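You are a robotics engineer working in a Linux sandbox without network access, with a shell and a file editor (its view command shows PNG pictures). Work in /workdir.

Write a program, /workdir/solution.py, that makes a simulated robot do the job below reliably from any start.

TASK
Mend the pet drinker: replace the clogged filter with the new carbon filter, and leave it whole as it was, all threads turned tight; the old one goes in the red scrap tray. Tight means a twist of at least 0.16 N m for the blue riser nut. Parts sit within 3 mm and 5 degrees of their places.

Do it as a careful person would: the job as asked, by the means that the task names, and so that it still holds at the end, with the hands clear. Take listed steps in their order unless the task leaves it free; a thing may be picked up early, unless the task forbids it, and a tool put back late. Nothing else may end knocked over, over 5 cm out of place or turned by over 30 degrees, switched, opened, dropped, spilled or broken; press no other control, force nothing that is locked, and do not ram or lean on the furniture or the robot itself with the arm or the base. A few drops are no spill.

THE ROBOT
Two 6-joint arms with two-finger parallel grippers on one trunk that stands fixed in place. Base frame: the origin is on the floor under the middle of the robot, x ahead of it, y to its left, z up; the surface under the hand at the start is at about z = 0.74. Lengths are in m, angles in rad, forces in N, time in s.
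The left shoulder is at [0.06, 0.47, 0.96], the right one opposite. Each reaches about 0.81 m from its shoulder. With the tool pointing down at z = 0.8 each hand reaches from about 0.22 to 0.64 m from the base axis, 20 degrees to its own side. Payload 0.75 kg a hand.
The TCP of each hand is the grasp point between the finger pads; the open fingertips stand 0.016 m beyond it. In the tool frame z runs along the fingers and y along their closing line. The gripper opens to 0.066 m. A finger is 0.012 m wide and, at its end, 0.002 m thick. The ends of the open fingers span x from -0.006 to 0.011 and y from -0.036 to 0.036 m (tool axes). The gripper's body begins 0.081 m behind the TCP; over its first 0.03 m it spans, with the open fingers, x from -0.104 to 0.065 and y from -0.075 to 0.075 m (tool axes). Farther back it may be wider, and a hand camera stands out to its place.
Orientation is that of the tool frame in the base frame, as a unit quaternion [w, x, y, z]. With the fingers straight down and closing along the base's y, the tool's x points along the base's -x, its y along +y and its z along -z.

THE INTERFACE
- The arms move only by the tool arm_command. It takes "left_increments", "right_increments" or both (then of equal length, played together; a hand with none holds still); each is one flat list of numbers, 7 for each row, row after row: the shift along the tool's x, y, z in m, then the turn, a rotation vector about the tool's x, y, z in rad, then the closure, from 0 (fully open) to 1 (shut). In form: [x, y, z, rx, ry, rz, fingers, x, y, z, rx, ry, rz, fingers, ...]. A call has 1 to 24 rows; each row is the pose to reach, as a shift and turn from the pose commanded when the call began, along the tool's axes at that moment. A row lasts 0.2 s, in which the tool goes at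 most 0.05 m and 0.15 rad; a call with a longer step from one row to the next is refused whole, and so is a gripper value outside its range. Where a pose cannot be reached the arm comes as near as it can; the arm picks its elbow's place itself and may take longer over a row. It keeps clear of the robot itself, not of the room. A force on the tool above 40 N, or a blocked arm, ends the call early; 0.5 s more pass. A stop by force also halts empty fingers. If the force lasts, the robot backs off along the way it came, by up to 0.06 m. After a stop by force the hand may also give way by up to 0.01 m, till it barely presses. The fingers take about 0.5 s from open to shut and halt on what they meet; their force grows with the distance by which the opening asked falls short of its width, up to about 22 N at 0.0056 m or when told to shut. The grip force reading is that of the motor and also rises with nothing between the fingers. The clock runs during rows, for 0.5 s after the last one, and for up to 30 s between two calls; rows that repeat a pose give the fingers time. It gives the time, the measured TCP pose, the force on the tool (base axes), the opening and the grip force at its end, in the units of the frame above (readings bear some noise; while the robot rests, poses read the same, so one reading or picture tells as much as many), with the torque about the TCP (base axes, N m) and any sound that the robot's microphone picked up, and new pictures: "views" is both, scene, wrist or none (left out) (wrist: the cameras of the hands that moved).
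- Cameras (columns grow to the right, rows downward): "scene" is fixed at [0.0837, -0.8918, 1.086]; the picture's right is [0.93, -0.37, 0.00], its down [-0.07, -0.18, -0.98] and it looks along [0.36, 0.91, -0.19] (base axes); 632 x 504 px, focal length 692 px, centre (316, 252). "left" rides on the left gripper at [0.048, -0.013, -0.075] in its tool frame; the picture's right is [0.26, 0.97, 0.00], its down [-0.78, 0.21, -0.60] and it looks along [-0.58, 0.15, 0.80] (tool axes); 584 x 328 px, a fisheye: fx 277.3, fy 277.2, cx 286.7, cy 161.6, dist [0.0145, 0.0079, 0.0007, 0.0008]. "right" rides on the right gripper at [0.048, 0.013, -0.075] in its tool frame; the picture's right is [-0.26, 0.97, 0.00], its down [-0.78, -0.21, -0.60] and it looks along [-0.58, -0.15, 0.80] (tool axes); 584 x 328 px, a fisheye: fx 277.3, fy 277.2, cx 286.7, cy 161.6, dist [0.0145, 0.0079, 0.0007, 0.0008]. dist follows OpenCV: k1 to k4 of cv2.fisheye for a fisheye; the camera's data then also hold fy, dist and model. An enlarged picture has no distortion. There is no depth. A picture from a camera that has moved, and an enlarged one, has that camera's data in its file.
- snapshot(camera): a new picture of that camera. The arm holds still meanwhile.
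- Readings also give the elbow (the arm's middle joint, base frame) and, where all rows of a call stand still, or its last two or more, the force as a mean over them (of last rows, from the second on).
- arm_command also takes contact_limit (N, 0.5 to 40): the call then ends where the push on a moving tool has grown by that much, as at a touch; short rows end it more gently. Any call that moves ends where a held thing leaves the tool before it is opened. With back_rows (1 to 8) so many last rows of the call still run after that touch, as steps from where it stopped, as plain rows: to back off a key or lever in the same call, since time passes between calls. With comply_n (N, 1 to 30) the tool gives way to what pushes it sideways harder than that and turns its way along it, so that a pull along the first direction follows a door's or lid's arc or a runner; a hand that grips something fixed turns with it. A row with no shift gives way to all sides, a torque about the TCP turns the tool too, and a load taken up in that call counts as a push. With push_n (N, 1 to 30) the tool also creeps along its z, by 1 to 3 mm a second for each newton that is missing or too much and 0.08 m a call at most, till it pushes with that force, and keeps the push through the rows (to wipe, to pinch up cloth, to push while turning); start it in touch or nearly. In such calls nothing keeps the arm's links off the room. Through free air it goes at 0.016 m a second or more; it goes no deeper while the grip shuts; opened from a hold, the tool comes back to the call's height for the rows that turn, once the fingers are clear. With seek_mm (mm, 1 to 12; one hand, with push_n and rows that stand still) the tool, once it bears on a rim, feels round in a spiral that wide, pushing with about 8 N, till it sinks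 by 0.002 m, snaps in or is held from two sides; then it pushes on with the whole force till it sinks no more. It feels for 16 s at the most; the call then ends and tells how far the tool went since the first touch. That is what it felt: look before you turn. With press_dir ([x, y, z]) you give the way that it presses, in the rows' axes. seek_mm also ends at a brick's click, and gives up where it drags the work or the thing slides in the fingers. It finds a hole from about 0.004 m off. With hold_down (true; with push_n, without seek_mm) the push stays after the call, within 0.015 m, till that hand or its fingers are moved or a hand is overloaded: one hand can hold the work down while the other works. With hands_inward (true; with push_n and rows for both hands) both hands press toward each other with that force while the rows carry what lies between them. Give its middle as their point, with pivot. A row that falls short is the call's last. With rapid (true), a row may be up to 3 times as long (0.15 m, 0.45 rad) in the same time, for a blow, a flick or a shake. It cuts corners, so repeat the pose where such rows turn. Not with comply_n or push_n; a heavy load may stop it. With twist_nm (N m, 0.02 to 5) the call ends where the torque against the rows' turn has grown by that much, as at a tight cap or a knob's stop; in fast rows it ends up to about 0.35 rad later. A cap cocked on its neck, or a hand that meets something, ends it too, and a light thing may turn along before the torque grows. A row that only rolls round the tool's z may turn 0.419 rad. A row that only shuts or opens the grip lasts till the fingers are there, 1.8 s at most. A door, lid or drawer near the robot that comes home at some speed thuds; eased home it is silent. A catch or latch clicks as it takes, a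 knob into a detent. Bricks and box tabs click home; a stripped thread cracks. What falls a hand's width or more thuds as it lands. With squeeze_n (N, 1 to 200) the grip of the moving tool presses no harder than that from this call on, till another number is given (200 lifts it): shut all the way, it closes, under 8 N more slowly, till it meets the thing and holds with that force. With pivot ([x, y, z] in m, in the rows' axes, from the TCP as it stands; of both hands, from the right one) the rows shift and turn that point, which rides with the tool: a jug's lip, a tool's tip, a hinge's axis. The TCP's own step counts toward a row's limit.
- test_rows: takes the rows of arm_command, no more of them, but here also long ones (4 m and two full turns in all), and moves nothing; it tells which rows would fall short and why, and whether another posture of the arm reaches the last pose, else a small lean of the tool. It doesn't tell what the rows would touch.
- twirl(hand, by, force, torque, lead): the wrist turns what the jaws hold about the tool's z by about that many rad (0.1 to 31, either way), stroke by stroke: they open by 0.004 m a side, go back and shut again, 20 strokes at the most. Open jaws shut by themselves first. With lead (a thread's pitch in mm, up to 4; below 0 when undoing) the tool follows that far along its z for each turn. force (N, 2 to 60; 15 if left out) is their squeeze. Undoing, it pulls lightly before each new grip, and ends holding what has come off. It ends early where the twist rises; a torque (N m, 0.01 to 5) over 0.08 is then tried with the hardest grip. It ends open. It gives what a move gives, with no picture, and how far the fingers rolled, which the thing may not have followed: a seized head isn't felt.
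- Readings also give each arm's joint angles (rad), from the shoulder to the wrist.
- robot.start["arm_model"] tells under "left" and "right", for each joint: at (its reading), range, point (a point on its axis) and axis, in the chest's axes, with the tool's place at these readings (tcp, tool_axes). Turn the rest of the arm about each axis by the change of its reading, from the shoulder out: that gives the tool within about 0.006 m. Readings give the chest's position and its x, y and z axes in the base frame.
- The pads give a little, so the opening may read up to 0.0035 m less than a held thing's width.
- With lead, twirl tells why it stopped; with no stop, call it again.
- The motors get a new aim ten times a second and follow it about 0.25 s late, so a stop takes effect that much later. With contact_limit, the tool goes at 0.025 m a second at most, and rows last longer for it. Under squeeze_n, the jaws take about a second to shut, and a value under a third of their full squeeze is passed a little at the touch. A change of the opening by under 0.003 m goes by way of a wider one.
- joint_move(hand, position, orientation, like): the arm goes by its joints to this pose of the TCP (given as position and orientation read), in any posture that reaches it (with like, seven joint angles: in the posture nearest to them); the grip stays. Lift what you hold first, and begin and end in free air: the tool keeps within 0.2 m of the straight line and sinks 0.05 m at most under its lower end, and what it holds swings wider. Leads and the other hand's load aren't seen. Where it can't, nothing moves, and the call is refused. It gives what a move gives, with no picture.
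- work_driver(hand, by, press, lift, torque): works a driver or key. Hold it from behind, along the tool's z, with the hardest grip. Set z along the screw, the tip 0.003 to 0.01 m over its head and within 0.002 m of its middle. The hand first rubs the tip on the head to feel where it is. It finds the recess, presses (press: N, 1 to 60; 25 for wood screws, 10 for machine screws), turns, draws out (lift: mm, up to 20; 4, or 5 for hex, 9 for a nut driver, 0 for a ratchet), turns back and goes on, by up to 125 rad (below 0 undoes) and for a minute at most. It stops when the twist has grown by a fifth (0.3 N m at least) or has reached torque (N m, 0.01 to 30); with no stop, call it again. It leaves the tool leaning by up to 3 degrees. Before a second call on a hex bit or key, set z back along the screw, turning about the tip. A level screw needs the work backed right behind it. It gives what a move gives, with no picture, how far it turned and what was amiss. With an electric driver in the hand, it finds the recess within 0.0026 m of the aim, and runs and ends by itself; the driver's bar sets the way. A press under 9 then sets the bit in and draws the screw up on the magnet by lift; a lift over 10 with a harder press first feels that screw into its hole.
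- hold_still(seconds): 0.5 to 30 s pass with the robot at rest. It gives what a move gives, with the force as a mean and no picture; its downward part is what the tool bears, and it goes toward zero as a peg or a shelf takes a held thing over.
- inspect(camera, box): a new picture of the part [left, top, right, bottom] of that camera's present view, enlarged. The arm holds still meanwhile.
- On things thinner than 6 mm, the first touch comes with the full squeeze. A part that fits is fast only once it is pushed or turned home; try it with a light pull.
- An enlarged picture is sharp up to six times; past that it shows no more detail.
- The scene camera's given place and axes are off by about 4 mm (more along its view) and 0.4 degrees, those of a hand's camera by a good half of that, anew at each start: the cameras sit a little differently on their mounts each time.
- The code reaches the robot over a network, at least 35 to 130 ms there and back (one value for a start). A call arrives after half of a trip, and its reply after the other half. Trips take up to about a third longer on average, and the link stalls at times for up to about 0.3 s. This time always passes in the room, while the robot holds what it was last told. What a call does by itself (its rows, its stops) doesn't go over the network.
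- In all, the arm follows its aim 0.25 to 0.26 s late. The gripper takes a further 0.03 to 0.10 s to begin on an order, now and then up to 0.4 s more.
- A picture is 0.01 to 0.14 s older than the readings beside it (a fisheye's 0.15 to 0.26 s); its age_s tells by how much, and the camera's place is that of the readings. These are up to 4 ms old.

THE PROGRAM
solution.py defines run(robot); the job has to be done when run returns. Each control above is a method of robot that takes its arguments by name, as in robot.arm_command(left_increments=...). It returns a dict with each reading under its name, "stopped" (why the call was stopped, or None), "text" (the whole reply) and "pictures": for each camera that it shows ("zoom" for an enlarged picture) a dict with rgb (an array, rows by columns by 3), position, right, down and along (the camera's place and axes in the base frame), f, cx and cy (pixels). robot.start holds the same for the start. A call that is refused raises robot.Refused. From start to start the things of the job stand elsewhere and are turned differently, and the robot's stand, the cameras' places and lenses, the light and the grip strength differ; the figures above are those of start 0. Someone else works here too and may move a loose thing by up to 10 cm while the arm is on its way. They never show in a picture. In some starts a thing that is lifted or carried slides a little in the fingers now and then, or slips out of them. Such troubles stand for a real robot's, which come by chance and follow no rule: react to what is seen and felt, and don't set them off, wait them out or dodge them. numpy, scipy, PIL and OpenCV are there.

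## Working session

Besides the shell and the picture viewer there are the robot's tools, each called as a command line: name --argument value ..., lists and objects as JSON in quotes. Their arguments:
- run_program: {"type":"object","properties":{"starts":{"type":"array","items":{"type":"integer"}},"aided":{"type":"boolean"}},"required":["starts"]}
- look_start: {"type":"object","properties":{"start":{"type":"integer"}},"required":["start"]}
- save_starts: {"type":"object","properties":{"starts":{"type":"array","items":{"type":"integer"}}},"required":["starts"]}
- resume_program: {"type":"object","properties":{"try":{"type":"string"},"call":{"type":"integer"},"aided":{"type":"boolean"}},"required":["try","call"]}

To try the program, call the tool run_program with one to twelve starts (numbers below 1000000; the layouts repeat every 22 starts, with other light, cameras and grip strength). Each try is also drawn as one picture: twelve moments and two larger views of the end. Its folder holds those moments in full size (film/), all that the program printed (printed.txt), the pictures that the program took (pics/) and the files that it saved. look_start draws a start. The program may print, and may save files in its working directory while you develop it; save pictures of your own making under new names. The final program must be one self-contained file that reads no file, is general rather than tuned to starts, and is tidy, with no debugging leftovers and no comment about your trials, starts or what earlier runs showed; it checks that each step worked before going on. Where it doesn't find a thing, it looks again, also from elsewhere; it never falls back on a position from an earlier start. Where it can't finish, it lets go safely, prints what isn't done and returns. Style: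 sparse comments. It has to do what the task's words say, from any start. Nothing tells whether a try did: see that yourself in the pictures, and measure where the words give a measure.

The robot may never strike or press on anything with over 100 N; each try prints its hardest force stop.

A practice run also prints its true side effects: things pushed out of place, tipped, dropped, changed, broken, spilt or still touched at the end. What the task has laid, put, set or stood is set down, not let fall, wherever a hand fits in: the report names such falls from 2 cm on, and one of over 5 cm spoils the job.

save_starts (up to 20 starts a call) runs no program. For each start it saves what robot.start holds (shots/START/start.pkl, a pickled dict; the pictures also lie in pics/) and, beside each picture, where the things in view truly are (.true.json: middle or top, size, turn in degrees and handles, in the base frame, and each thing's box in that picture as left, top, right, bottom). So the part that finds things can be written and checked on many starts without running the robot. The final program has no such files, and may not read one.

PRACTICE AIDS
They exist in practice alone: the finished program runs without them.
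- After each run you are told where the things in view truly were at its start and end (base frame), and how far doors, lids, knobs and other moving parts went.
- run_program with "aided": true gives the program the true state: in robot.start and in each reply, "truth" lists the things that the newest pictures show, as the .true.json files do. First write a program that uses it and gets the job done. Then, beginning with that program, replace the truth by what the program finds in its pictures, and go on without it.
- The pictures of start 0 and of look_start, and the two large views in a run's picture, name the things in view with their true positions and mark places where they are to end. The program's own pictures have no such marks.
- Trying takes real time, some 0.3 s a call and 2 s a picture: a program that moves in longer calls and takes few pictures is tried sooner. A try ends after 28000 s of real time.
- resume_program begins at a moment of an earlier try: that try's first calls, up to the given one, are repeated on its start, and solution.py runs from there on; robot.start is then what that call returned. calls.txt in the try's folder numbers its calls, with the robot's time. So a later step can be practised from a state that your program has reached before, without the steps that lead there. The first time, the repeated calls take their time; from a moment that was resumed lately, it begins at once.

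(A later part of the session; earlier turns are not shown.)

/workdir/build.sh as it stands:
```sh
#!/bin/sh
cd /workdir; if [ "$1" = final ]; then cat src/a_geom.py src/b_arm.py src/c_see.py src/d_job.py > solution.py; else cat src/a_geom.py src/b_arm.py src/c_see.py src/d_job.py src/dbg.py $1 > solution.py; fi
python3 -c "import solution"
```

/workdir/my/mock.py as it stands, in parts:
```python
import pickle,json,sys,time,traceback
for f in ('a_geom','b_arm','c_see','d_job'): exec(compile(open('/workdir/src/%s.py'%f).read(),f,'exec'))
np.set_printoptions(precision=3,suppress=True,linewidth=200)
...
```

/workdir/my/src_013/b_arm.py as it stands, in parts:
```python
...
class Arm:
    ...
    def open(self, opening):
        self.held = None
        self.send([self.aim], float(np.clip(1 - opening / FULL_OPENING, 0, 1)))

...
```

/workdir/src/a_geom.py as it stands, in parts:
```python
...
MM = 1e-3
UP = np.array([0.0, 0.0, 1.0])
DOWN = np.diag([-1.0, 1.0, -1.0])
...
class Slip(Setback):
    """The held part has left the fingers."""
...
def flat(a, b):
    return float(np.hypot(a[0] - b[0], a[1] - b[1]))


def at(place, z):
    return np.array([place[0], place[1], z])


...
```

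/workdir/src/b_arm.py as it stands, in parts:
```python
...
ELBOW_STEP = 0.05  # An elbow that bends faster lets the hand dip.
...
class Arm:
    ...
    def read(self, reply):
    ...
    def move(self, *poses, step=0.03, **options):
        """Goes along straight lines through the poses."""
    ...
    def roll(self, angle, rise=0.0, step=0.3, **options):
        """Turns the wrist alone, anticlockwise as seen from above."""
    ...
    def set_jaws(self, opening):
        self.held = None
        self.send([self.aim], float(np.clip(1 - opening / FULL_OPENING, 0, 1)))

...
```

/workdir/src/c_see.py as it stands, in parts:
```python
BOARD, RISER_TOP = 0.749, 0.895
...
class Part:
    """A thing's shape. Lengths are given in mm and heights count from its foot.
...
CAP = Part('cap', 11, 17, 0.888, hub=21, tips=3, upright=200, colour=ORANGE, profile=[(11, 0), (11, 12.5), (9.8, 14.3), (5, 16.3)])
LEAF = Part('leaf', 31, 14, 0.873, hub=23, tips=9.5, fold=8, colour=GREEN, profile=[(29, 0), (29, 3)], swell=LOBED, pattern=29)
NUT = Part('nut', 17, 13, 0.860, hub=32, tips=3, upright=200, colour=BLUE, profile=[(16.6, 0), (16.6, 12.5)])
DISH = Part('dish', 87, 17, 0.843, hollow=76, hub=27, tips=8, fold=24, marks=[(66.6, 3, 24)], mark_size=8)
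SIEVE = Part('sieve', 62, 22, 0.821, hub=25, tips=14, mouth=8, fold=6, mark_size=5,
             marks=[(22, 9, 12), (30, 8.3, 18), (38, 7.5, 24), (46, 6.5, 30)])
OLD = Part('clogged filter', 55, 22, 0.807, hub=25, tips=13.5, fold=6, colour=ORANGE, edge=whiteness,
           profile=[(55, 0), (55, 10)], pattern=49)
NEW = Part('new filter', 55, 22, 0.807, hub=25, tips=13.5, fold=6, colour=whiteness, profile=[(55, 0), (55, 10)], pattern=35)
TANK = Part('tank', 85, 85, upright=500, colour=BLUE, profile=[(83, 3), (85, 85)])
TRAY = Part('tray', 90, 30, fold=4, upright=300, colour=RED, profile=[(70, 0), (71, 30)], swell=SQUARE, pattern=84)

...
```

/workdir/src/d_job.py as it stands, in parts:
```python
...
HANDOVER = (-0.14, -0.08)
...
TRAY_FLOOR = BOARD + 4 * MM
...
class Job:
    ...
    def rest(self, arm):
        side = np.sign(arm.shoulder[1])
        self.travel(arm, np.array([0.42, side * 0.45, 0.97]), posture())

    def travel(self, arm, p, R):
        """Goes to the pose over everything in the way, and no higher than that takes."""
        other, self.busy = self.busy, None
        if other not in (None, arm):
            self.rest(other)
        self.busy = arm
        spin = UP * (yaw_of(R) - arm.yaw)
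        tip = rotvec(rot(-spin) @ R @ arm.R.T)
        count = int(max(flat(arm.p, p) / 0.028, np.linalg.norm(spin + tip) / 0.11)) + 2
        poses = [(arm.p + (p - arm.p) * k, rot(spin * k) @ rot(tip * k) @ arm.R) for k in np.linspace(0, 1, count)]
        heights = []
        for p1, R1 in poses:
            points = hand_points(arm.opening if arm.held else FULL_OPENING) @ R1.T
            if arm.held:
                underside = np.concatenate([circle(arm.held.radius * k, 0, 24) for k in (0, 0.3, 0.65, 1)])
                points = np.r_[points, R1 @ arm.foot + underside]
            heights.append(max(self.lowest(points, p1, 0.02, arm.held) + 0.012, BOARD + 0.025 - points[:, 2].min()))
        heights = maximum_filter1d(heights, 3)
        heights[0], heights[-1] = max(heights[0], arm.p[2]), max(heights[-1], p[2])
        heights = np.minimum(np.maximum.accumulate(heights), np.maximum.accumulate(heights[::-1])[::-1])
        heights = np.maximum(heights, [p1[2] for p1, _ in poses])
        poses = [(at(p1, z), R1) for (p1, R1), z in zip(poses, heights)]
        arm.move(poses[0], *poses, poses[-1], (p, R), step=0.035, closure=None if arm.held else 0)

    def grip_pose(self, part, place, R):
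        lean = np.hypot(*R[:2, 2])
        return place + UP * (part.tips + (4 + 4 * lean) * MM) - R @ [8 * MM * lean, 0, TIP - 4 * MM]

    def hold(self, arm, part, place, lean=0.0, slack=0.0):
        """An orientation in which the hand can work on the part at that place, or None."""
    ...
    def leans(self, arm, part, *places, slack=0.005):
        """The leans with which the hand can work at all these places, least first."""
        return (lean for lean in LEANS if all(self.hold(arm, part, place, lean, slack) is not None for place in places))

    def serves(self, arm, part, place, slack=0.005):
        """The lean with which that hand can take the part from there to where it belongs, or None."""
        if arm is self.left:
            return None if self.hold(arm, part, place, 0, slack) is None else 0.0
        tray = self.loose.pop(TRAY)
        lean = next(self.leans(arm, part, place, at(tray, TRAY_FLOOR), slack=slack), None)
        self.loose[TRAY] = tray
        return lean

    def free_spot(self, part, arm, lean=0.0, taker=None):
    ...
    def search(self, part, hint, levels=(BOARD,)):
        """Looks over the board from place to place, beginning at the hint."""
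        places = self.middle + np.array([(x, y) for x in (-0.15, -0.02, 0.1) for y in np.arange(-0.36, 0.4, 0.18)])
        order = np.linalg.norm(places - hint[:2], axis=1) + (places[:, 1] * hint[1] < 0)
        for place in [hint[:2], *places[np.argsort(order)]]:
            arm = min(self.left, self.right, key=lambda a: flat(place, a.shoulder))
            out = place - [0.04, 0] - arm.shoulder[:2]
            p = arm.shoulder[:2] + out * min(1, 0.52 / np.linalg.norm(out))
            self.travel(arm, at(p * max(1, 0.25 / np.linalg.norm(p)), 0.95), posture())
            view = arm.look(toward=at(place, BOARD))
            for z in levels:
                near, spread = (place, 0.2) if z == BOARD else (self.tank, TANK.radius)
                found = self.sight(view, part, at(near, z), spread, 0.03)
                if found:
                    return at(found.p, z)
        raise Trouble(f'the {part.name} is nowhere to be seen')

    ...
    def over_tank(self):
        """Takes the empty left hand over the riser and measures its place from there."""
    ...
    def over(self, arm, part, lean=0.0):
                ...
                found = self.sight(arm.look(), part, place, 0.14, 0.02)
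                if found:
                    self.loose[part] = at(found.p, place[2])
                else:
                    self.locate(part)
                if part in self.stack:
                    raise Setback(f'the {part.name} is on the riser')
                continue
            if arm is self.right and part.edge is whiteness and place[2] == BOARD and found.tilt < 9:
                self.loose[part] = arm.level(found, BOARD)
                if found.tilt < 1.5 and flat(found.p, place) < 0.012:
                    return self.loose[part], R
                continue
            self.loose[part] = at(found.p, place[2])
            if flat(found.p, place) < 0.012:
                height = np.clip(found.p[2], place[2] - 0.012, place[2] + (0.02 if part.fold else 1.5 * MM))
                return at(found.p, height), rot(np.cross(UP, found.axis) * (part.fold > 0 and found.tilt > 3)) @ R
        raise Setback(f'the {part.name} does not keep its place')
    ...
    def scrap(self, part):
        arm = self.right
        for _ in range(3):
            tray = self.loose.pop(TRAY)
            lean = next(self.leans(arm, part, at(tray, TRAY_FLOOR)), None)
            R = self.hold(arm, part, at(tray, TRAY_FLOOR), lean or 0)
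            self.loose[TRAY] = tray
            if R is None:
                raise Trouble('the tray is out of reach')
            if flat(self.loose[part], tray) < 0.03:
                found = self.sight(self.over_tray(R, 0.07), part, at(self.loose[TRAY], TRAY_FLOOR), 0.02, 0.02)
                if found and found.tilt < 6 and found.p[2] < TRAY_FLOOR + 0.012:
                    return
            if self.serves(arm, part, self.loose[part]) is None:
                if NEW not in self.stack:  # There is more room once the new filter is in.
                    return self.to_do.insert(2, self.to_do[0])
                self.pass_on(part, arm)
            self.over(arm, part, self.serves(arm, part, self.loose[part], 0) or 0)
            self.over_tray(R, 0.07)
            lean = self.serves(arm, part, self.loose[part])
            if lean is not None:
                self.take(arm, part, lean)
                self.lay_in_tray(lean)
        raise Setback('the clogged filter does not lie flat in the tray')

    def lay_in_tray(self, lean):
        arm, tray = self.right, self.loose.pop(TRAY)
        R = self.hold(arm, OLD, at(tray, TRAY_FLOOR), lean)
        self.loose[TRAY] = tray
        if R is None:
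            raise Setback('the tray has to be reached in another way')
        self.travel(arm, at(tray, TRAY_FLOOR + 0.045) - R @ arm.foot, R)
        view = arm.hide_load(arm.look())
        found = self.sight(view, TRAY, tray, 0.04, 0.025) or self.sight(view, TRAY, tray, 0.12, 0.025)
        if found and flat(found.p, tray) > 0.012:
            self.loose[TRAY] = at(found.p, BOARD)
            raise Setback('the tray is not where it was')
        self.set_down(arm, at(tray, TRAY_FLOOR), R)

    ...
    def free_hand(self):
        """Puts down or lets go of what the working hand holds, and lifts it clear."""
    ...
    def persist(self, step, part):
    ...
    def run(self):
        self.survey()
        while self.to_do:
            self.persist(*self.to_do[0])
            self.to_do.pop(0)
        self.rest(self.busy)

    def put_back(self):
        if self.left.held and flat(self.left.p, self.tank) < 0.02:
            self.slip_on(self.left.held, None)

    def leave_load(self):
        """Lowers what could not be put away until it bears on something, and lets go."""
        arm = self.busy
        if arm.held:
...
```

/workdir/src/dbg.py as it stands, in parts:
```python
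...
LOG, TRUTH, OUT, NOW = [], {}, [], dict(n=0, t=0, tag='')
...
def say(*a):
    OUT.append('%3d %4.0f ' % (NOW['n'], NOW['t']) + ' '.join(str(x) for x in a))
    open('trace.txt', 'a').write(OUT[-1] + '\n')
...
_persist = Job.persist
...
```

```bash
cd /workdir && python3 - <<'E'
import re
p='src/d_job.py'; s=open(p).read()
def sub(a,b):
    global s
    assert s.count(a)==1,(s.count(a),a)
    s=s.replace(a,b)
sub("""        heights = []
        for p1, R1 in poses:""","""        heights, room = [], 0.012 if arm.held else 0.022
        for p1, R1 in poses:""")
sub("self.lowest(points, p1, 0.02, arm.held) + 0.012, BOARD","self.lowest(points, p1, room + 0.008, arm.held) + room, BOARD")
sub("""        tray = self.loose.pop(TRAY)
        lean = next(self.leans(arm, part, place, at(tray, TRAY_FLOOR), slack=slack), None)
        self.loose[TRAY] = tray
        return lean
""","""        return next(self.leans(arm, part, place, at(self.loose[TRAY], TRAY_FLOOR), slack=slack), None)
""")
sub("""            if arm is self.right and part.edge is whiteness and place[2] == BOARD and found.tilt < 9:
""","""            alone = all(flat(found.p, p) > part.radius + other.radius or other in (part, TRAY) for other, p in self.loose.items())
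            if arm is self.right and part.edge is whiteness and place[2] == BOARD and found.tilt < 9 and alone:
""")
sub("""            tray = self.loose.pop(TRAY)
            lean = next(self.leans(arm, part, at(tray, TRAY_FLOOR)), None)
            R = self.hold(arm, part, at(tray, TRAY_FLOOR), lean or 0)
            self.loose[TRAY] = tray
""","""            tray = at(self.loose[TRAY], TRAY_FLOOR)
            R = self.hold(arm, part, tray, next(self.leans(arm, part, tray), 0))
""")
sub("if found and found.tilt < 6 and found.p[2] < TRAY_FLOOR + 0.012:","if found and found.tilt < 10:")
sub("""        arm, tray = self.right, self.loose.pop(TRAY)
        R = self.hold(arm, OLD, at(tray, TRAY_FLOOR), lean)
        self.loose[TRAY] = tray
""","""        arm, tray = self.right, self.loose[TRAY]
        R = self.hold(arm, OLD, at(tray, TRAY_FLOOR), lean)
""")
sub("""            self.persist(*self.to_do[0])
            self.to_do.pop(0)
        self.rest(self.busy)
""","""            try:
                self.persist(*self.to_do[0])
            except Trouble:
                if self.to_do[0] not in self.to_do[1:]:
                    raise
                self.free_hand()
            self.to_do.pop(0)
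        self.rest(self.busy)
        if flat(self.tank, self.middle) > 0.045:
            print('The drinker has been pushed from its place and is not put back.')
""")
open(p,'w').write(s)
p='src/c_see.py'; s=open(p).read()
sub("Part('tray', 90, 30, fold=4,","Part('tray', 90, 30, hollow=65, fold=4,")
open(p,'w').write(s)
E
cat > my/drag.py <<'E'
MODE = dict(room=None)
_low = Job.lowest
def lowest(self, points, p, gap, but=None):
    if MODE['room'] is not None and abs(gap - 0.03) < 1e-9:
        return _low(self, points, p, MODE['gap'], but) - 0.022 + MODE['room']
    return _low(self, points, p, gap, but)
Job.lowest = lowest
def trials(self, part):
    global ELBOW_STEP
    arm = self.left
    self.over_tank()
    for name, step, gap, room in [('new', .05, .03, r) for r in (22, 16, 10)] + [('old', 9, .02, r) for r in (12, 12, 12, 9, 6, 3)]:
        was, q2, z = self.tank.copy(), arm.q[2], arm.p[2]
        MODE.update(room=room * MM, gap=gap); ELBOW_STEP = step
        told = ''
        try:
            self.travel(arm, self.grip_pose(DISH, self.loose[DISH], DOWN) + UP * 0.04, DOWN)
        except Setback:
            told = arm.stopped
            self.free_hand()
        MODE.update(room=None); ELBOW_STEP = 0.05
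        self.over_tank()
        moved = flat(was, self.tank) * 1e3
        print('%s %d q%.2f z%.3f moved %.0f %s' % (name, room, q2, z, moved, told), end=' | ')
        if moved > 8: break
_init = Job.__init__
def init(self, robot):
    _init(self, robot)
    self.to_do = [(self.remove, p) for p in (CAP, LEAF, NUT, DISH)] + [(self.trials, SIEVE)]
Job.trials = trials
Job.__init__ = init
E
export OMP_NUM_THREADS=1; (python3 my/mock.py 0 1 2 3 4 5 6 7 8 9 10 > /tmp/m1.txt 2>&1 & python3 my/mock.py 11 12 13 14 15 16 17 18 19 20 21 > /tmp/m2.txt 2>&1; wait); grep -hE "^==|calls|Not|Error|trying" /tmp/m1.txt /tmp/m2.txt | cut -c1-150; ./build.sh my/drag.py
```

```text
== 0 tank [0.43  0.052] new [-0.149 -0.212]
   calls 383 pics 75 t 801 cpu 5 [] {'right': (np.float64(0.83), ''), 'left': (np.float64(0.45), 'fit new filter')}
== 1 tank [0.43  0.152] new [ 0.015 -0.144]
   calls 377 pics 75 t 766 cpu 5 [] {'right': (np.float64(0.95), 'fit new filter'), 'left': (np.float64(0.44), 'remove cap')}
== 2 tank [0.43  0.102] new [-0.134 -0.111]
   calls 369 pics 71 t 775 cpu 6 [] {'right': (np.float64(0.71), 'scrap clogged filter'), 'left': (np.float64(0.45), 'remove cap')}
== 3 tank [0.48  0.202] new [-0.169 -0.157]
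   calls 364 pics 71 t 743 cpu 5 [] {'right': (np.float64(0.79), 'scrap clogged filter'), 'left': (np.float64(0.55), 'remove cap')}
== 4 tank [0.43  0.052] new [-0.176 -0.165]
   calls 385 pics 76 t 805 cpu 5 ['miss new filter in '] {'right': (np.float64(0.88), ''), 'left': (np.float64(0.47), 'remove cap')}
== 5 tank [0.48  0.152] new [-0.16  -0.257]
   calls 386 pics 75 t 780 cpu 5 [] {'right': (np.float64(0.9), 'scrap clogged filter'), 'left': (np.float64(0.5), 'fit new filter')}
== 6 tank [0.43  0.152] new [-0.155 -0.235]
   calls 375 pics 75 t 760 cpu 5 [] {'right': (np.float64(0.94), 'remove cap'), 'left': (np.float64(0.44), 'remove cap')}
== 7 tank [0.43  0.052] new [-0.113 -0.144]
   calls 384 pics 75 t 803 cpu 5 [] {'right': (np.float64(0.91), 'scrap clogged filter'), 'left': (np.float64(0.47), 'remove cap')}
== 8 tank [0.48  0.152] new [-0.092 -0.161]
   calls 370 pics 71 t 759 cpu 5 [] {'right': (np.float64(0.7), 'scrap clogged filter'), 'left': (np.float64(0.54), 'remove cap')}
== 9 tank [0.53  0.202] new [-0.145 -0.242]
   calls 382 pics 75 t 777 cpu 5 [] {'right': (np.float64(0.91), 'scrap clogged filter'), 'left': (np.float64(0.65), 'remove cap')}
== 10 tank [0.48  0.102] new [-0.138 -0.222]
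   calls 383 pics 75 t 800 cpu 5 [] {'right': (np.float64(0.96), 'remove cap'), 'left': (np.float64(0.4), 'fit new filter')}
== 11 tank [0.43  0.102] new [-0.16  -0.184]
   calls 380 pics 75 t 790 cpu 5 [] {'right': (np.float64(0.94), 'remove cap'), 'left': (np.float64(0.45), 'remove cap')}
== 12 tank [0.43  0.052] new [-0.129 -0.202]
   calls 384 pics 75 t 803 cpu 5 [] {'right': (np.float64(0.87), ''), 'left': (np.float64(0.45), 'fit new filter')}
== 13 tank [0.53  0.152] new [-0.146 -0.147]
   calls 373 pics 71 t 793 cpu 5 ['miss tray in scrap clogged filter'] {'right': (np.float64(0.4), 'scrap clogged filter'), 'left': (np.float64(0.64),
== 14 tank [0.48  0.202] new [-0.115 -0.247]
   calls 380 pics 75 t 769 cpu 5 [] {'right': (np.float64(0.79), 'scrap clogged filter'), 'left': (np.float64(0.55), 'remove cap')}
== 15 tank [0.43  0.052] new [-0.118 -0.119]
   calls 387 pics 75 t 809 cpu 5 [] {'right': (np.float64(0.77), ''), 'left': (np.float64(0.47), 'remove cap')}
== 16 tank [0.43  0.202] new [-0.106 -0.122]
   calls 364 pics 71 t 728 cpu 5 [] {'right': (np.float64(0.97), 'scrap clogged filter'), 'left': (np.float64(0.46), 'remove cap')}
== 17 tank [0.48  0.102] new [-0.127 -0.204]
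   calls 383 pics 75 t 800 cpu 5 [] {'right': (np.float64(1.0), 'remove cap'), 'left': (np.float64(0.54), 'remove cap')}
== 18 tank [0.43  0.152] new [ 0.012 -0.149]
   calls 378 pics 75 t 766 cpu 5 [] {'right': (np.float64(0.95), 'fit new filter'), 'left': (np.float64(0.44), 'remove cap')}
== 19 tank [0.53  0.152] new [-0.164 -0.09 ]
   calls 393 pics 77 t 825 cpu 5 ['miss new filter in '] {'right': (np.float64(0.83), 'scrap clogged filter'), 'left': (np.float64(0.64), 'remove cap'
== 20 tank [0.43  0.052] new [-0.13  -0.101]
   calls 372 pics 71 t 792 cpu 5 [] {'right': (np.float64(0.79), ''), 'left': (np.float64(0.47), 'remove cap')}
== 21 tank [0.48  0.102] new [-0.155 -0.211]
   calls 384 pics 75 t 800 cpu 5 [] {'right': (np.float64(0.96), ''), 'left': (np.float64(0.54), 'remove cap')}
```

run_program --starts '[66041,52005,66013,66035,41]' --aided true

```text
start 66041: the program ran to its end; ended at 448 s after 208 calls; force stops 0; side effects: none; picture: runs/036_start66041/film.png
truly, at the start (base frame, m): carbon filter middle [0.366, 0.062, 0.76], turned 112.0 degrees; white drinking dish middle [0.53, 0.152, 0.851], turned -90.0 degrees; green leaf spout middle [0.53, 0.152, 0.88], turned -90.0 degrees; blue riser nut middle [0.53, 0.152, 0.866], turned -90.0 degrees; orange spout cap middle [0.53, 0.152, 0.896], turned -90.0 degrees; drinker scrap top [0.575, -0.158, 0.753], turned -90.0 degrees; fridge door middle [0.361, 0.976, 1.262], turned to 0.0 degrees (shut 0.0, open 112.0); red scrap tray middle [0.575, -0.158, 0.764], turned -90.0 degrees; pet drinker tank middle [0.53, 0.152, 0.822], turned -90.0 degrees; grey drinker board middle [0.5, 0.152, 0.744], turned -90.0 degrees
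truly, at the end (base frame, m): carbon filter middle [0.366, 0.062, 0.76], turned 112.0 degrees; steel hair sieve middle [0.516, 0.181, 0.832], turned -110.0 degrees; white drinking dish middle [0.573, 0.363, 0.757], turned -92.0 degrees; green leaf spout middle [0.497, 0.5, 0.756], turned -90.0 degrees; blue riser nut middle [0.578, 0.501, 0.755], turned 27.0 degrees; orange spout cap middle [0.422, 0.483, 0.757], turned -89.0 degrees; clogged filter middle [0.516, 0.181, 0.818], turned -109.0 degrees; drinker scrap top [0.575, -0.158, 0.753], turned -90.0 degrees; pet drinker tank middle [0.516, 0.181, 0.822], turned -107.0 degrees; grey drinker board middle [0.5, 0.152, 0.744], turned -90.0 degrees; red scrap tray middle [0.575, -0.158, 0.764], turned -90.0 degrees
truly, parts that move: fridge door turns from 0 (shut) to 112 (open) degrees: 0 at the start, 0 to 0 on the way, 0 at the end
the dish slipped out of the fingers: trying again
new 22 q0.53 z0.935 moved 0  | new 16 q0.55 z0.933 moved 0  | new 10 q0.55 z0.936 moved 0  | old 12 q0.53 z0.933 moved 1  | old 12 q0.47 z0.933 moved 1  | old 12 q0.54 z0.935 moved 0  | old 9 q0.50 z0.936 moved 0  | old 6 q0.50 z0.934 moved 28  | The drinker is mended.

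start 52005: the program ran to its end; ended at 404 s after 186 calls; force stops 0; side effects: none; picture: runs/036_start52005/film.png
truly, at the start (base frame, m): carbon filter middle [0.366, 0.062, 0.76], turned 112.0 degrees; steel hair sieve middle [0.53, 0.152, 0.832], turned -90.0 degrees; white drinking dish middle [0.53, 0.152, 0.851], turned -90.0 degrees; green leaf spout middle [0.53, 0.152, 0.88], turned -90.0 degrees; orange spout cap middle [0.53, 0.152, 0.896], turned -90.0 degrees; clogged filter middle [0.53, 0.152, 0.818], turned -90.0 degrees; drinker scrap top [0.575, -0.158, 0.753], turned -90.0 degrees; pet drinker tank middle [0.53, 0.152, 0.822], turned -90.0 degrees; grey drinker board middle [0.5, 0.152, 0.744], turned -90.0 degrees; red scrap tray middle [0.575, -0.158, 0.764], turned -90.0 degrees
truly, at the end (base frame, m): carbon filter middle [0.366, 0.062, 0.76], turned 112.0 degrees; steel hair sieve middle [0.526, 0.158, 0.832], turned -87.0 degrees; white drinking dish middle [0.575, 0.364, 0.757], turned -86.0 degrees; green leaf spout middle [0.495, 0.499, 0.756], turned -88.0 degrees; blue riser nut middle [0.575, 0.5, 0.755], turned 27.0 degrees; orange spout cap middle [0.421, 0.482, 0.757], turned -89.0 degrees; clogged filter middle [0.526, 0.158, 0.818], turned -87.0 degrees; drinker scrap top [0.575, -0.158, 0.753], turned -90.0 degrees; pet drinker tank middle [0.526, 0.157, 0.822], turned -87.0 degrees; grey drinker board middle [0.5, 0.152, 0.744], turned -90.0 degrees; red scrap tray middle [0.575, -0.158, 0.764], turned -90.0 degrees
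new 22 q0.57 z0.938 moved 1  | new 16 q0.63 z0.932 moved 0  | new 10 q0.59 z0.935 moved 0  | old 12 q0.60 z0.935 moved 1  | old 12 q0.61 z0.929 moved 1  | old 12 q0.56 z0.935 moved 1  | old 9 q0.65 z0.932 moved 0  | old 6 q0.61 z0.934 moved 0  | old 3 q0.60 z0.934 moved 0  | The drinker is mended.

start 66013: the program ran to its end; ended at 403 s after 188 calls; force stops 0; side effects: none; picture: runs/036_start66013/film.png
truly, at the start (base frame, m): carbon filter middle [0.384, 0.005, 0.76], turned -95.0 degrees; steel hair sieve middle [0.53, 0.152, 0.832], turned -90.0 degrees; white drinking dish middle [0.53, 0.152, 0.851], turned -90.0 degrees; green leaf spout middle [0.53, 0.152, 0.88], turned -90.0 degrees; blue riser nut middle [0.53, 0.152, 0.866], turned -90.0 degrees; orange spout cap middle [0.53, 0.152, 0.896], turned -90.0 degrees; clogged filter middle [0.53, 0.152, 0.818], turned -90.0 degrees; drinker scrap top [0.575, -0.158, 0.753], turned -90.0 degrees; fridge door middle [0.361, 0.976, 1.262], turned to -0.0 degrees (shut 0.0, open 112.0); red scrap tray middle [0.575, -0.158, 0.764], turned -90.0 degrees; pet drinker tank middle [0.53, 0.152, 0.822], turned -90.0 degrees; grey drinker board middle [0.5, 0.152, 0.744], turned -90.0 degrees
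truly, at the end (base frame, m): carbon filter middle [0.384, 0.005, 0.76], turned -95.0 degrees; steel hair sieve middle [0.525, 0.154, 0.832], turned -87.0 degrees; white drinking dish middle [0.573, 0.365, 0.757], turned -85.0 degrees; green leaf spout middle [0.491, 0.5, 0.756], turned -72.0 degrees; blue riser nut middle [0.574, 0.499, 0.755], turned 35.0 degrees; orange spout cap middle [0.421, 0.483, 0.757], turned -88.0 degrees; clogged filter middle [0.525, 0.154, 0.818], turned -87.0 degrees; drinker scrap top [0.575, -0.158, 0.753], turned -90.0 degrees; pet drinker tank middle [0.525, 0.154, 0.822], turned -87.0 degrees; grey drinker board middle [0.5, 0.152, 0.744], turned -90.0 degrees; red scrap tray middle [0.575, -0.158, 0.764], turned -90.0 degrees
truly, parts that move: fridge door turns from 0 (shut) to 112 (open) degrees: -0 at the start, -0 to -0 on the way, -0 at the end
new 22 q0.58 z0.936 moved 0  | new 16 q0.58 z0.934 moved 1  | new 10 q0.62 z0.929 moved 0  | old 12 q0.58 z0.934 moved 0  | old 12 q0.58 z0.932 moved 0  | old 12 q0.56 z0.932 moved 0  | old 9 q0.59 z0.934 moved 0  | old 6 q0.59 z0.931 moved 0  | old 3 q0.60 z0.930 moved 0  | The drinker is mended.

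start 66035: the program ran to its end; ended at 419 s after 197 calls; force stops 0; side effects: none; picture: runs/036_start66035/film.png
truly, at the start (base frame, m): carbon filter middle [0.384, 0.005, 0.76], turned -95.0 degrees; white drinking dish middle [0.53, 0.152, 0.851], turned -90.0 degrees; green leaf spout middle [0.53, 0.152, 0.88], turned -90.0 degrees; orange spout cap middle [0.53, 0.152, 0.896], turned -90.0 degrees; drinker scrap top [0.575, -0.158, 0.753], turned -90.0 degrees; red scrap tray middle [0.575, -0.158, 0.764], turned -90.0 degrees; pet drinker tank middle [0.53, 0.152, 0.822], turned -90.0 degrees; grey drinker board middle [0.5, 0.152, 0.744], turned -90.0 degrees
truly, at the end (base frame, m): carbon filter middle [0.384, 0.005, 0.76], turned -95.0 degrees; steel hair sieve middle [0.528, 0.154, 0.832], turned -91.0 degrees; white drinking dish middle [0.574, 0.363, 0.757], turned -90.0 degrees; green leaf spout middle [0.493, 0.5, 0.756], turned -88.0 degrees; blue riser nut middle [0.572, 0.499, 0.755], turned 30.0 degrees; orange spout cap middle [0.421, 0.482, 0.757], turned -88.0 degrees; drinker scrap top [0.575, -0.158, 0.753], turned -90.0 degrees; pet drinker tank middle [0.528, 0.153, 0.822], turned -91.0 degrees; grey drinker board middle [0.5, 0.152, 0.744], turned -90.0 degrees; red scrap tray middle [0.575, -0.158, 0.764], turned -90.0 degrees
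new 22 q0.54 z0.936 moved 0  | new 16 q0.53 z0.934 moved 0  | new 10 q0.56 z0.931 moved 0  | old 12 q0.51 z0.935 moved 0  | old 12 q0.54 z0.930 moved 0  | old 12 q0.56 z0.934 moved 0  | old 9 q0.55 z0.928 moved 0  | old 6 q0.52 z0.933 moved 0  | old 3 q0.50 z0.933 moved 0  | The drinker is mended.

start 41: the program ran to its end; ended at 398 s after 186 calls; force stops 0; side effects: none; picture: runs/036_start41/film.png
truly, at the start (base frame, m): carbon filter middle [0.366, 0.062, 0.76], turned 112.0 degrees; steel hair sieve middle [0.53, 0.152, 0.832], turned -90.0 degrees; white drinking dish middle [0.53, 0.152, 0.851], turned -90.0 degrees; green leaf spout middle [0.53, 0.152, 0.88], turned -90.0 degrees; orange spout cap middle [0.53, 0.152, 0.896], turned -90.0 degrees; clogged filter middle [0.53, 0.152, 0.818], turned -90.0 degrees; drinker scrap top [0.575, -0.158, 0.753], turned -90.0 degrees; red scrap tray middle [0.575, -0.158, 0.764], turned -90.0 degrees; pet drinker tank middle [0.53, 0.152, 0.822], turned -90.0 degrees; grey drinker board middle [0.5, 0.152, 0.744], turned -90.0 degrees
truly, at the end (base frame, m): carbon filter middle [0.366, 0.062, 0.76], turned 112.0 degrees; steel hair sieve middle [0.516, 0.178, 0.832], turned -111.0 degrees; white drinking dish middle [0.575, 0.362, 0.757], turned -90.0 degrees; green leaf spout middle [0.494, 0.5, 0.756], turned -90.0 degrees; blue riser nut middle [0.577, 0.501, 0.755], turned 23.0 degrees; orange spout cap middle [0.422, 0.483, 0.757], turned -90.0 degrees; clogged filter middle [0.516, 0.178, 0.818], turned -111.0 degrees; drinker scrap top [0.575, -0.158, 0.753], turned -90.0 degrees; pet drinker tank middle [0.516, 0.178, 0.822], turned -109.0 degrees; grey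 drinker board middle [0.5, 0.152, 0.744], turned -90.0 degrees; red scrap tray middle [0.575, -0.158, 0.764], turned -90.0 degrees
new 22 q0.55 z0.936 moved 0  | new 16 q0.48 z0.935 moved 0  | new 10 q0.54 z0.932 moved 0  | old 12 q0.49 z0.935 moved 0  | old 12 q0.52 z0.934 moved 0  | old 12 q0.55 z0.933 moved 0  | old 9 q0.51 z0.933 moved 29  | The drinker is mended.
```

```bash
cd /workdir
python3 - <<'E'
p='src/d_job.py'; s=open(p).read()
def sub(a,b):
    global s
    assert s.count(a)==1,(s.count(a),a)
    s=s.replace(a,b)
sub("0.012 if arm.held else 0.022","0.016 if arm.held else 0.022")
sub("""                if found:
                    return at(found.p, z)
""","""                if found:
                    return found.p if found.tilt > 10 and found.p[2] > z else at(found.p, z)
""")
open(p,'w').write(s)
E
cat > my/rim.py <<'E'
DROP = []
_lay = Job.lay_in_tray
def lay_in_tray(self, lean):
    if not DROP:
        return _lay(self, lean)
    arm, tray = self.right, self.loose[TRAY]
    way = self.middle + HANDOVER - tray[:2]
    R = self.hold(arm, OLD, at(tray, TRAY_FLOOR), lean)
    self.travel(arm, at(tray[:2] + way / np.linalg.norm(way) * DROP.pop(), BOARD + 0.046) - R @ arm.foot, R)
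    arm.set_jaws(0.04); arm.move((arm.p + UP * 0.02, arm.R)); arm.set_jaws(0)
    raise Slip('test')
Job.lay_in_tray = lay_in_tray
def trials(self, part):
    k = int(abs(self.robot.start['left_position'][0]) * 1e4)
    ds = list(np.roll([0.11, 0.03, 0.09, 0.05, 0.125, 0.07], k % 6))[:4]
    for d in ds:
        DROP.append(d); say('TRIAL', d); print('[%d]' % (d * 1e3), end=' ')
        _persist(self, self.scrap, OLD)
        T = TRUTH['clogged filter']
        print('ok', T['centre'][2], end=' ')
_init = Job.__init__
def init(self, robot):
    _init(self, robot)
    self.to_do = self.to_do[:6] + [(self.fit, NEW), (self.trials, OLD)]
Job.trials = trials
Job.__init__ = init
_p2 = Job.persist
Job.persist = lambda self, step, part: step(part) if step.__name__ == 'trials' else _p2(self, step, part)
E
./build.sh my/rim.py; export OMP_NUM_THREADS=1; python3 my/mock.py 13 19 | cut -c1-250
```

```text
== 13 tank [0.53  0.152] new [-0.146 -0.147]
The drinker is mended.
   cap[-111, 329] 80 leaf[-39, 346] 113 nut[41, 346] 230 dish[41, 210] 259 siev[-128, 197] 291 clog[-156, -21] 325 clog[45, -310] 379 new [0, 0] 432 siev[0, 0] 478 dish[0, 0] 515 nut[0, 0] 684 leaf[0, 0] 726 cap[0, 0] 770 clog[45, -310] 787
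   calls 373 pics 71 t 795 cpu 4 ['miss tray in scrap clogged filter'] {'right': (np.float64(0.4), 'scrap clogged filter'), 'left': (np.float64(0.64), 'remove cap')}
== 19 tank [0.53  0.152] new [-0.164 -0.09 ]
The drinker is mended.
   cap[-111, 329] 82 leaf[-39, 346] 115 nut[41, 346] 232 dish[41, 210] 261 siev[-128, 197] 294 clog[-151, 34] 329 clog[-151, 34] 329 new [0, 0] 376 clog[45, -310] 450 siev[0, 0] 512 dish[0, 0] 549 nut[0, 0] 718 leaf[0, 0] 760 cap[0, 0] 805 clog[45, -
   calls 394 pics 77 t 829 cpu 5 ['miss new filter in '] {'right': (np.float64(0.83), 'scrap clogged filter'), 'left': (np.float64(0.64), 'remove cap')}
```

```bash
cd /workdir && export OMP_NUM_THREADS=1; sed 's#/workdir/src/#/workdir/my/src_033/#' my/mock.py > /tmp/mock_old.py; python3 /tmp/mock_old.py 13 | cut -c1-250
```

```text
== 13 tank [0.53  0.152] new [-0.146 -0.147]
The drinker is mended.
   cap[-111, 329] 53 leaf[-39, 346] 77 nut[41, 346] 187 dish[41, 210] 212 siev[-128, 197] 237 clog[-156, -21] 262 clog[45, -310] 306 new [0, 0] 349 siev[0, 0] 383 dish[0, 0] 417 nut[0, 0] 580 leaf[0, 0] 614 cap[0, 0] 648 clog[45, -310] 657
   calls 344 pics 71 t 661 cpu 4 ['miss tray in scrap clogged filter'] {'right': (np.float64(0.4), 'scrap clogged filter'), 'left': (np.float64(0.64), 'remove cap')}
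```

run_program --starts '[66042,66036,66038,66031,66035,66028]' --aided true

```text
start 66042: the program ran to its end; ended at 558 s after 274 calls; force stops 0; side effects: none; picture: runs/037_start66042/film.png
truly, at the start (base frame, m): carbon filter middle [0.3, -0.049, 0.76], turned 85.0 degrees; steel hair sieve middle [0.43, 0.052, 0.832], turned -90.0 degrees; white drinking dish middle [0.43, 0.052, 0.851], turned -90.0 degrees; green leaf spout middle [0.43, 0.052, 0.88], turned -90.0 degrees; blue riser nut middle [0.43, 0.052, 0.866], turned -90.0 degrees; orange spout cap middle [0.43, 0.052, 0.896], turned -90.0 degrees; drinker scrap top [0.475, -0.258, 0.753], turned -90.0 degrees; pet drinker tank middle [0.43, 0.052, 0.822], turned -90.0 degrees; red scrap tray middle [0.475, -0.258, 0.764], turned -90.0 degrees; grey drinker board middle [0.4, 0.052, 0.744], turned -90.0 degrees; pet drinker leaflet middle [0.69, 0.052, 0.873], turned -90.0 degrees
truly, at the end (base frame, m): carbon filter middle [0.427, 0.051, 0.818], turned 92.0 degrees; steel hair sieve middle [0.304, 0.248, 0.76], turned -86.0 degrees; white drinking dish middle [0.472, 0.263, 0.757], turned -86.0 degrees; green leaf spout middle [0.394, 0.398, 0.756], turned -95.0 degrees; blue riser nut middle [0.477, 0.398, 0.755], turned 30.0 degrees; orange spout cap middle [0.323, 0.381, 0.757], turned -88.0 degrees; clogged filter middle [0.399, -0.151, 0.777], turned -88.0 degrees; drinker scrap top [0.475, -0.258, 0.753], turned -90.0 degrees; red scrap tray middle [0.475, -0.258, 0.764], turned -90.0 degrees; pet drinker tank middle [0.426, 0.052, 0.822], turned -87.0 degrees
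[125] test: trying again
Not finished, as the clogged filter is nowhere to be seen. Not done: trials the clogged filter.

start 66036: the program ran to its end; ended at 412 s after 222 calls; force stops 0; side effects: none; picture: runs/037_start66036/film.png
truly, at the start (base frame, m): carbon filter middle [0.365, -0.045, 0.76], turned -118.0 degrees; steel hair sieve middle [0.48, 0.202, 0.832], turned -90.0 degrees; white drinking dish middle [0.48, 0.202, 0.851], turned -90.0 degrees; green leaf spout middle [0.48, 0.202, 0.88], turned -90.0 degrees; orange spout cap middle [0.48, 0.202, 0.896], turned -90.0 degrees; clogged filter middle [0.48, 0.202, 0.818], turned -90.0 degrees; drinker scrap top [0.525, -0.108, 0.753], turned -90.0 degrees; red scrap tray middle [0.525, -0.108, 0.764], turned -90.0 degrees; pet drinker tank middle [0.48, 0.202, 0.822], turned -90.0 degrees; grey drinker board middle [0.45, 0.202, 0.744], turned -90.0 degrees; pet drinker leaflet middle [0.74, 0.202, 0.873], turned -90.0 degrees
truly, at the end (base frame, m): carbon filter middle [0.478, 0.2, 0.818], turned -93.0 degrees; steel hair sieve middle [0.352, 0.397, 0.76], turned -94.0 degrees; white drinking dish middle [0.52, 0.411, 0.757], turned -93.0 degrees; green leaf spout middle [0.439, 0.544, 0.756], turned -91.0 degrees; blue riser nut middle [0.521, 0.545, 0.755], turned 28.0 degrees; orange spout cap middle [0.367, 0.527, 0.757], turned -91.0 degrees; clogged filter middle [0.467, -0.04, 0.79], turned -120.0 degrees; drinker scrap top [0.525, -0.108, 0.753], turned -90.0 degrees; pet drinker tank middle [0.477, 0.2, 0.822], turned -93.0 degrees; grey drinker board middle [0.45, 0.202, 0.744], turned -90.0 degrees; red scrap tray middle [0.525, -0.108, 0.764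], turned -90.0 degrees; pet drinker leaflet middle [0.74, 0.202, 0.873], turned -90.0 degrees
[90] test: trying again
Not finished, as the clogged filter cannot be reached or passed on. Not done: trials the clogged filter.

start 66038: the program ran to its end; ended at 447 s after 260 calls; force stops 0; side effects: none; picture: runs/037_start66038/film.png
truly, at the start (base frame, m): carbon filter middle [0.324, 0.08, 0.76], turned 104.0 degrees; steel hair sieve middle [0.43, 0.202, 0.832], turned -90.0 degrees; white drinking dish middle [0.43, 0.202, 0.851], turned -90.0 degrees; green leaf spout middle [0.43, 0.202, 0.88], turned -90.0 degrees; orange spout cap middle [0.43, 0.202, 0.896], turned -90.0 degrees; clogged filter middle [0.43, 0.202, 0.818], turned -90.0 degrees; drinker scrap top [0.475, -0.108, 0.753], turned -90.0 degrees; red scrap tray middle [0.475, -0.108, 0.764], turned -90.0 degrees; pet drinker tank middle [0.43, 0.202, 0.822], turned -90.0 degrees; grey drinker board middle [0.4, 0.202, 0.744], turned -90.0 degrees
truly, at the end (base frame, m): carbon filter middle [0.43, 0.202, 0.818], turned 89.0 degrees; steel hair sieve middle [0.3, 0.4, 0.76], turned -88.0 degrees; white drinking dish middle [0.471, 0.412, 0.757], turned -88.0 degrees; green leaf spout middle [0.392, 0.548, 0.756], turned -90.0 degrees; orange spout cap middle [0.317, 0.532, 0.757], turned -90.0 degrees; clogged filter middle [0.478, -0.105, 0.764], turned -87.0 degrees; drinker scrap top [0.474, -0.104, 0.753], turned -91.0 degrees; pet drinker tank middle [0.429, 0.202, 0.822], turned -88.0 degrees; grey drinker board middle [0.4, 0.202, 0.744], turned -90.0 degrees; pet drinker leaflet middle [0.69, 0.202, 0.873], turned -90.0 degrees; red scrap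 tray middle [0.474, -0.104, 0.764], turned -91.0 degrees
[30] test: trying again
ok 0.764 [90] ok 0.764 [50] ok 0.764 [125] ok 0.764 The drinker is mended.

start 66031: the program ran to its end; ended at 592 s after 337 calls; force stops 0; side effects: none; picture: runs/037_start66031/film.png
truly, at the start (base frame, m): carbon filter middle [0.385, -0.04, 0.76], turned 17.0 degrees; steel hair sieve middle [0.53, 0.202, 0.832], turned -90.0 degrees; white drinking dish middle [0.53, 0.202, 0.851], turned -90.0 degrees; green leaf spout middle [0.53, 0.202, 0.88], turned -90.0 degrees; orange spout cap middle [0.53, 0.202, 0.896], turned -90.0 degrees; clogged filter middle [0.53, 0.202, 0.818], turned -90.0 degrees; drinker scrap top [0.575, -0.108, 0.753], turned -90.0 degrees; pet drinker tank middle [0.53, 0.202, 0.822], turned -90.0 degrees; grey drinker board middle [0.5, 0.202, 0.744], turned -90.0 degrees; red scrap tray middle [0.575, -0.108, 0.764], turned -90.0 degrees
truly, at the end (base frame, m): carbon filter middle [0.529, 0.203, 0.818], turned 32.0 degrees; steel hair sieve middle [0.403, 0.398, 0.76], turned -88.0 degrees; white drinking dish middle [0.571, 0.411, 0.757], turned -89.0 degrees; green leaf spout middle [0.492, 0.546, 0.756], turned -89.0 degrees; blue riser nut middle [0.574, 0.547, 0.755], turned 31.0 degrees; orange spout cap middle [0.419, 0.529, 0.757], turned -89.0 degrees; clogged filter middle [0.579, -0.106, 0.764], turned -128.0 degrees; drinker scrap top [0.58, -0.114, 0.753], turned -88.0 degrees; pet drinker tank middle [0.529, 0.203, 0.822], turned -89.0 degrees; grey drinker board middle [0.5, 0.202, 0.744], turned -90.0 degrees; red scrap tray middle [0.58, -0.114, 0.764], turned -88.0 degrees
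the new filter slipped out of the fingers: trying again
[125] test: trying again
ok 0.764 [70] ok 0.764 [110] ok 0.764 [30] ok 0.764 The drinker is mended.

start 66035: the program ran to its end; ended at 541 s after 265 calls; force stops 0; side effects: none; picture: runs/037_start66035/film.png
truly, at the start (base frame, m): carbon filter middle [0.384, 0.005, 0.76], turned -95.0 degrees; white drinking dish middle [0.53, 0.152, 0.851], turned -90.0 degrees; green leaf spout middle [0.53, 0.152, 0.88], turned -90.0 degrees; orange spout cap middle [0.53, 0.152, 0.896], turned -90.0 degrees; drinker scrap top [0.575, -0.158, 0.753], turned -90.0 degrees; red scrap tray middle [0.575, -0.158, 0.764], turned -90.0 degrees; pet drinker tank middle [0.53, 0.152, 0.822], turned -90.0 degrees; grey drinker board middle [0.5, 0.152, 0.744], turned -90.0 degrees
truly, at the end (base frame, m): carbon filter middle [0.521, 0.155, 0.818], turned -93.0 degrees; steel hair sieve middle [0.403, 0.351, 0.76], turned -84.0 degrees; white drinking dish middle [0.573, 0.363, 0.757], turned -86.0 degrees; green leaf spout middle [0.493, 0.499, 0.756], turned -89.0 degrees; blue riser nut middle [0.573, 0.499, 0.755], turned 29.0 degrees; orange spout cap middle [0.42, 0.483, 0.757], turned -89.0 degrees; clogged filter middle [0.529, -0.101, 0.79], turned -119.0 degrees; drinker scrap top [0.575, -0.158, 0.753], turned -90.0 degrees; pet drinker tank middle [0.522, 0.155, 0.822], turned -87.0 degrees; grey drinker board middle [0.5, 0.152, 0.744], turned -90.0 degrees; red scrap tray middle [0.575, -0.158, 0.764], turned -90.0 degrees
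[70] test: trying again
Not finished, as the clogged filter is nowhere to be seen. Not done: trials the clogged filter.

start 66028: the program ran to its end; ended at 518 s after 267 calls; force stops 0; side effects: none; picture: runs/037_start66028/film.png
truly, at the start (base frame, m): carbon filter middle [0.275, -0.083, 0.76], turned -14.0 degrees; steel hair sieve middle [0.43, 0.152, 0.832], turned -90.0 degrees; white drinking dish middle [0.43, 0.152, 0.851], turned -90.0 degrees; green leaf spout middle [0.43, 0.152, 0.88], turned -90.0 degrees; blue riser nut middle [0.43, 0.152, 0.866], turned -90.0 degrees; orange spout cap middle [0.43, 0.152, 0.896], turned -90.0 degrees; drinker scrap top [0.475, -0.158, 0.753], turned -90.0 degrees; pet drinker tank middle [0.43, 0.152, 0.822], turned -90.0 degrees; grey drinker board middle [0.4, 0.152, 0.744], turned -90.0 degrees; red scrap tray middle [0.475, -0.158, 0.764], turned -90.0 degrees; pet drinker leaflet middle [0.69, 0.152, 0.873], turned -90.0 degrees
truly, at the end (base frame, m): carbon filter middle [0.427, 0.152, 0.818], turned 29.0 degrees; steel hair sieve middle [0.302, 0.348, 0.76], turned -89.0 degrees; white drinking dish middle [0.47, 0.36, 0.757], turned -89.0 degrees; green leaf spout middle [0.391, 0.496, 0.756], turned -90.0 degrees; blue riser nut middle [0.471, 0.496, 0.755], turned 30.0 degrees; orange spout cap middle [0.319, 0.479, 0.757], turned -91.0 degrees; clogged filter middle [0.429, -0.101, 0.79], turned -88.0 degrees; drinker scrap top [0.475, -0.158, 0.753], turned -90.0 degrees; pet drinker tank middle [0.426, 0.152, 0.822], turned -89.0 degrees; red scrap tray middle [0.475, -0.158, 0.764], turned -90.0 degrees; grey drinker board middle [0.4, 0.152, 0.744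], turned -90.0 degrees; pet drinker leaflet middle [0.69, 0.152, 0.873], turned -90.0 degrees
[70] test: trying again
Not finished, as the clogged filter is nowhere to be seen. Not done: trials the clogged filter.
```

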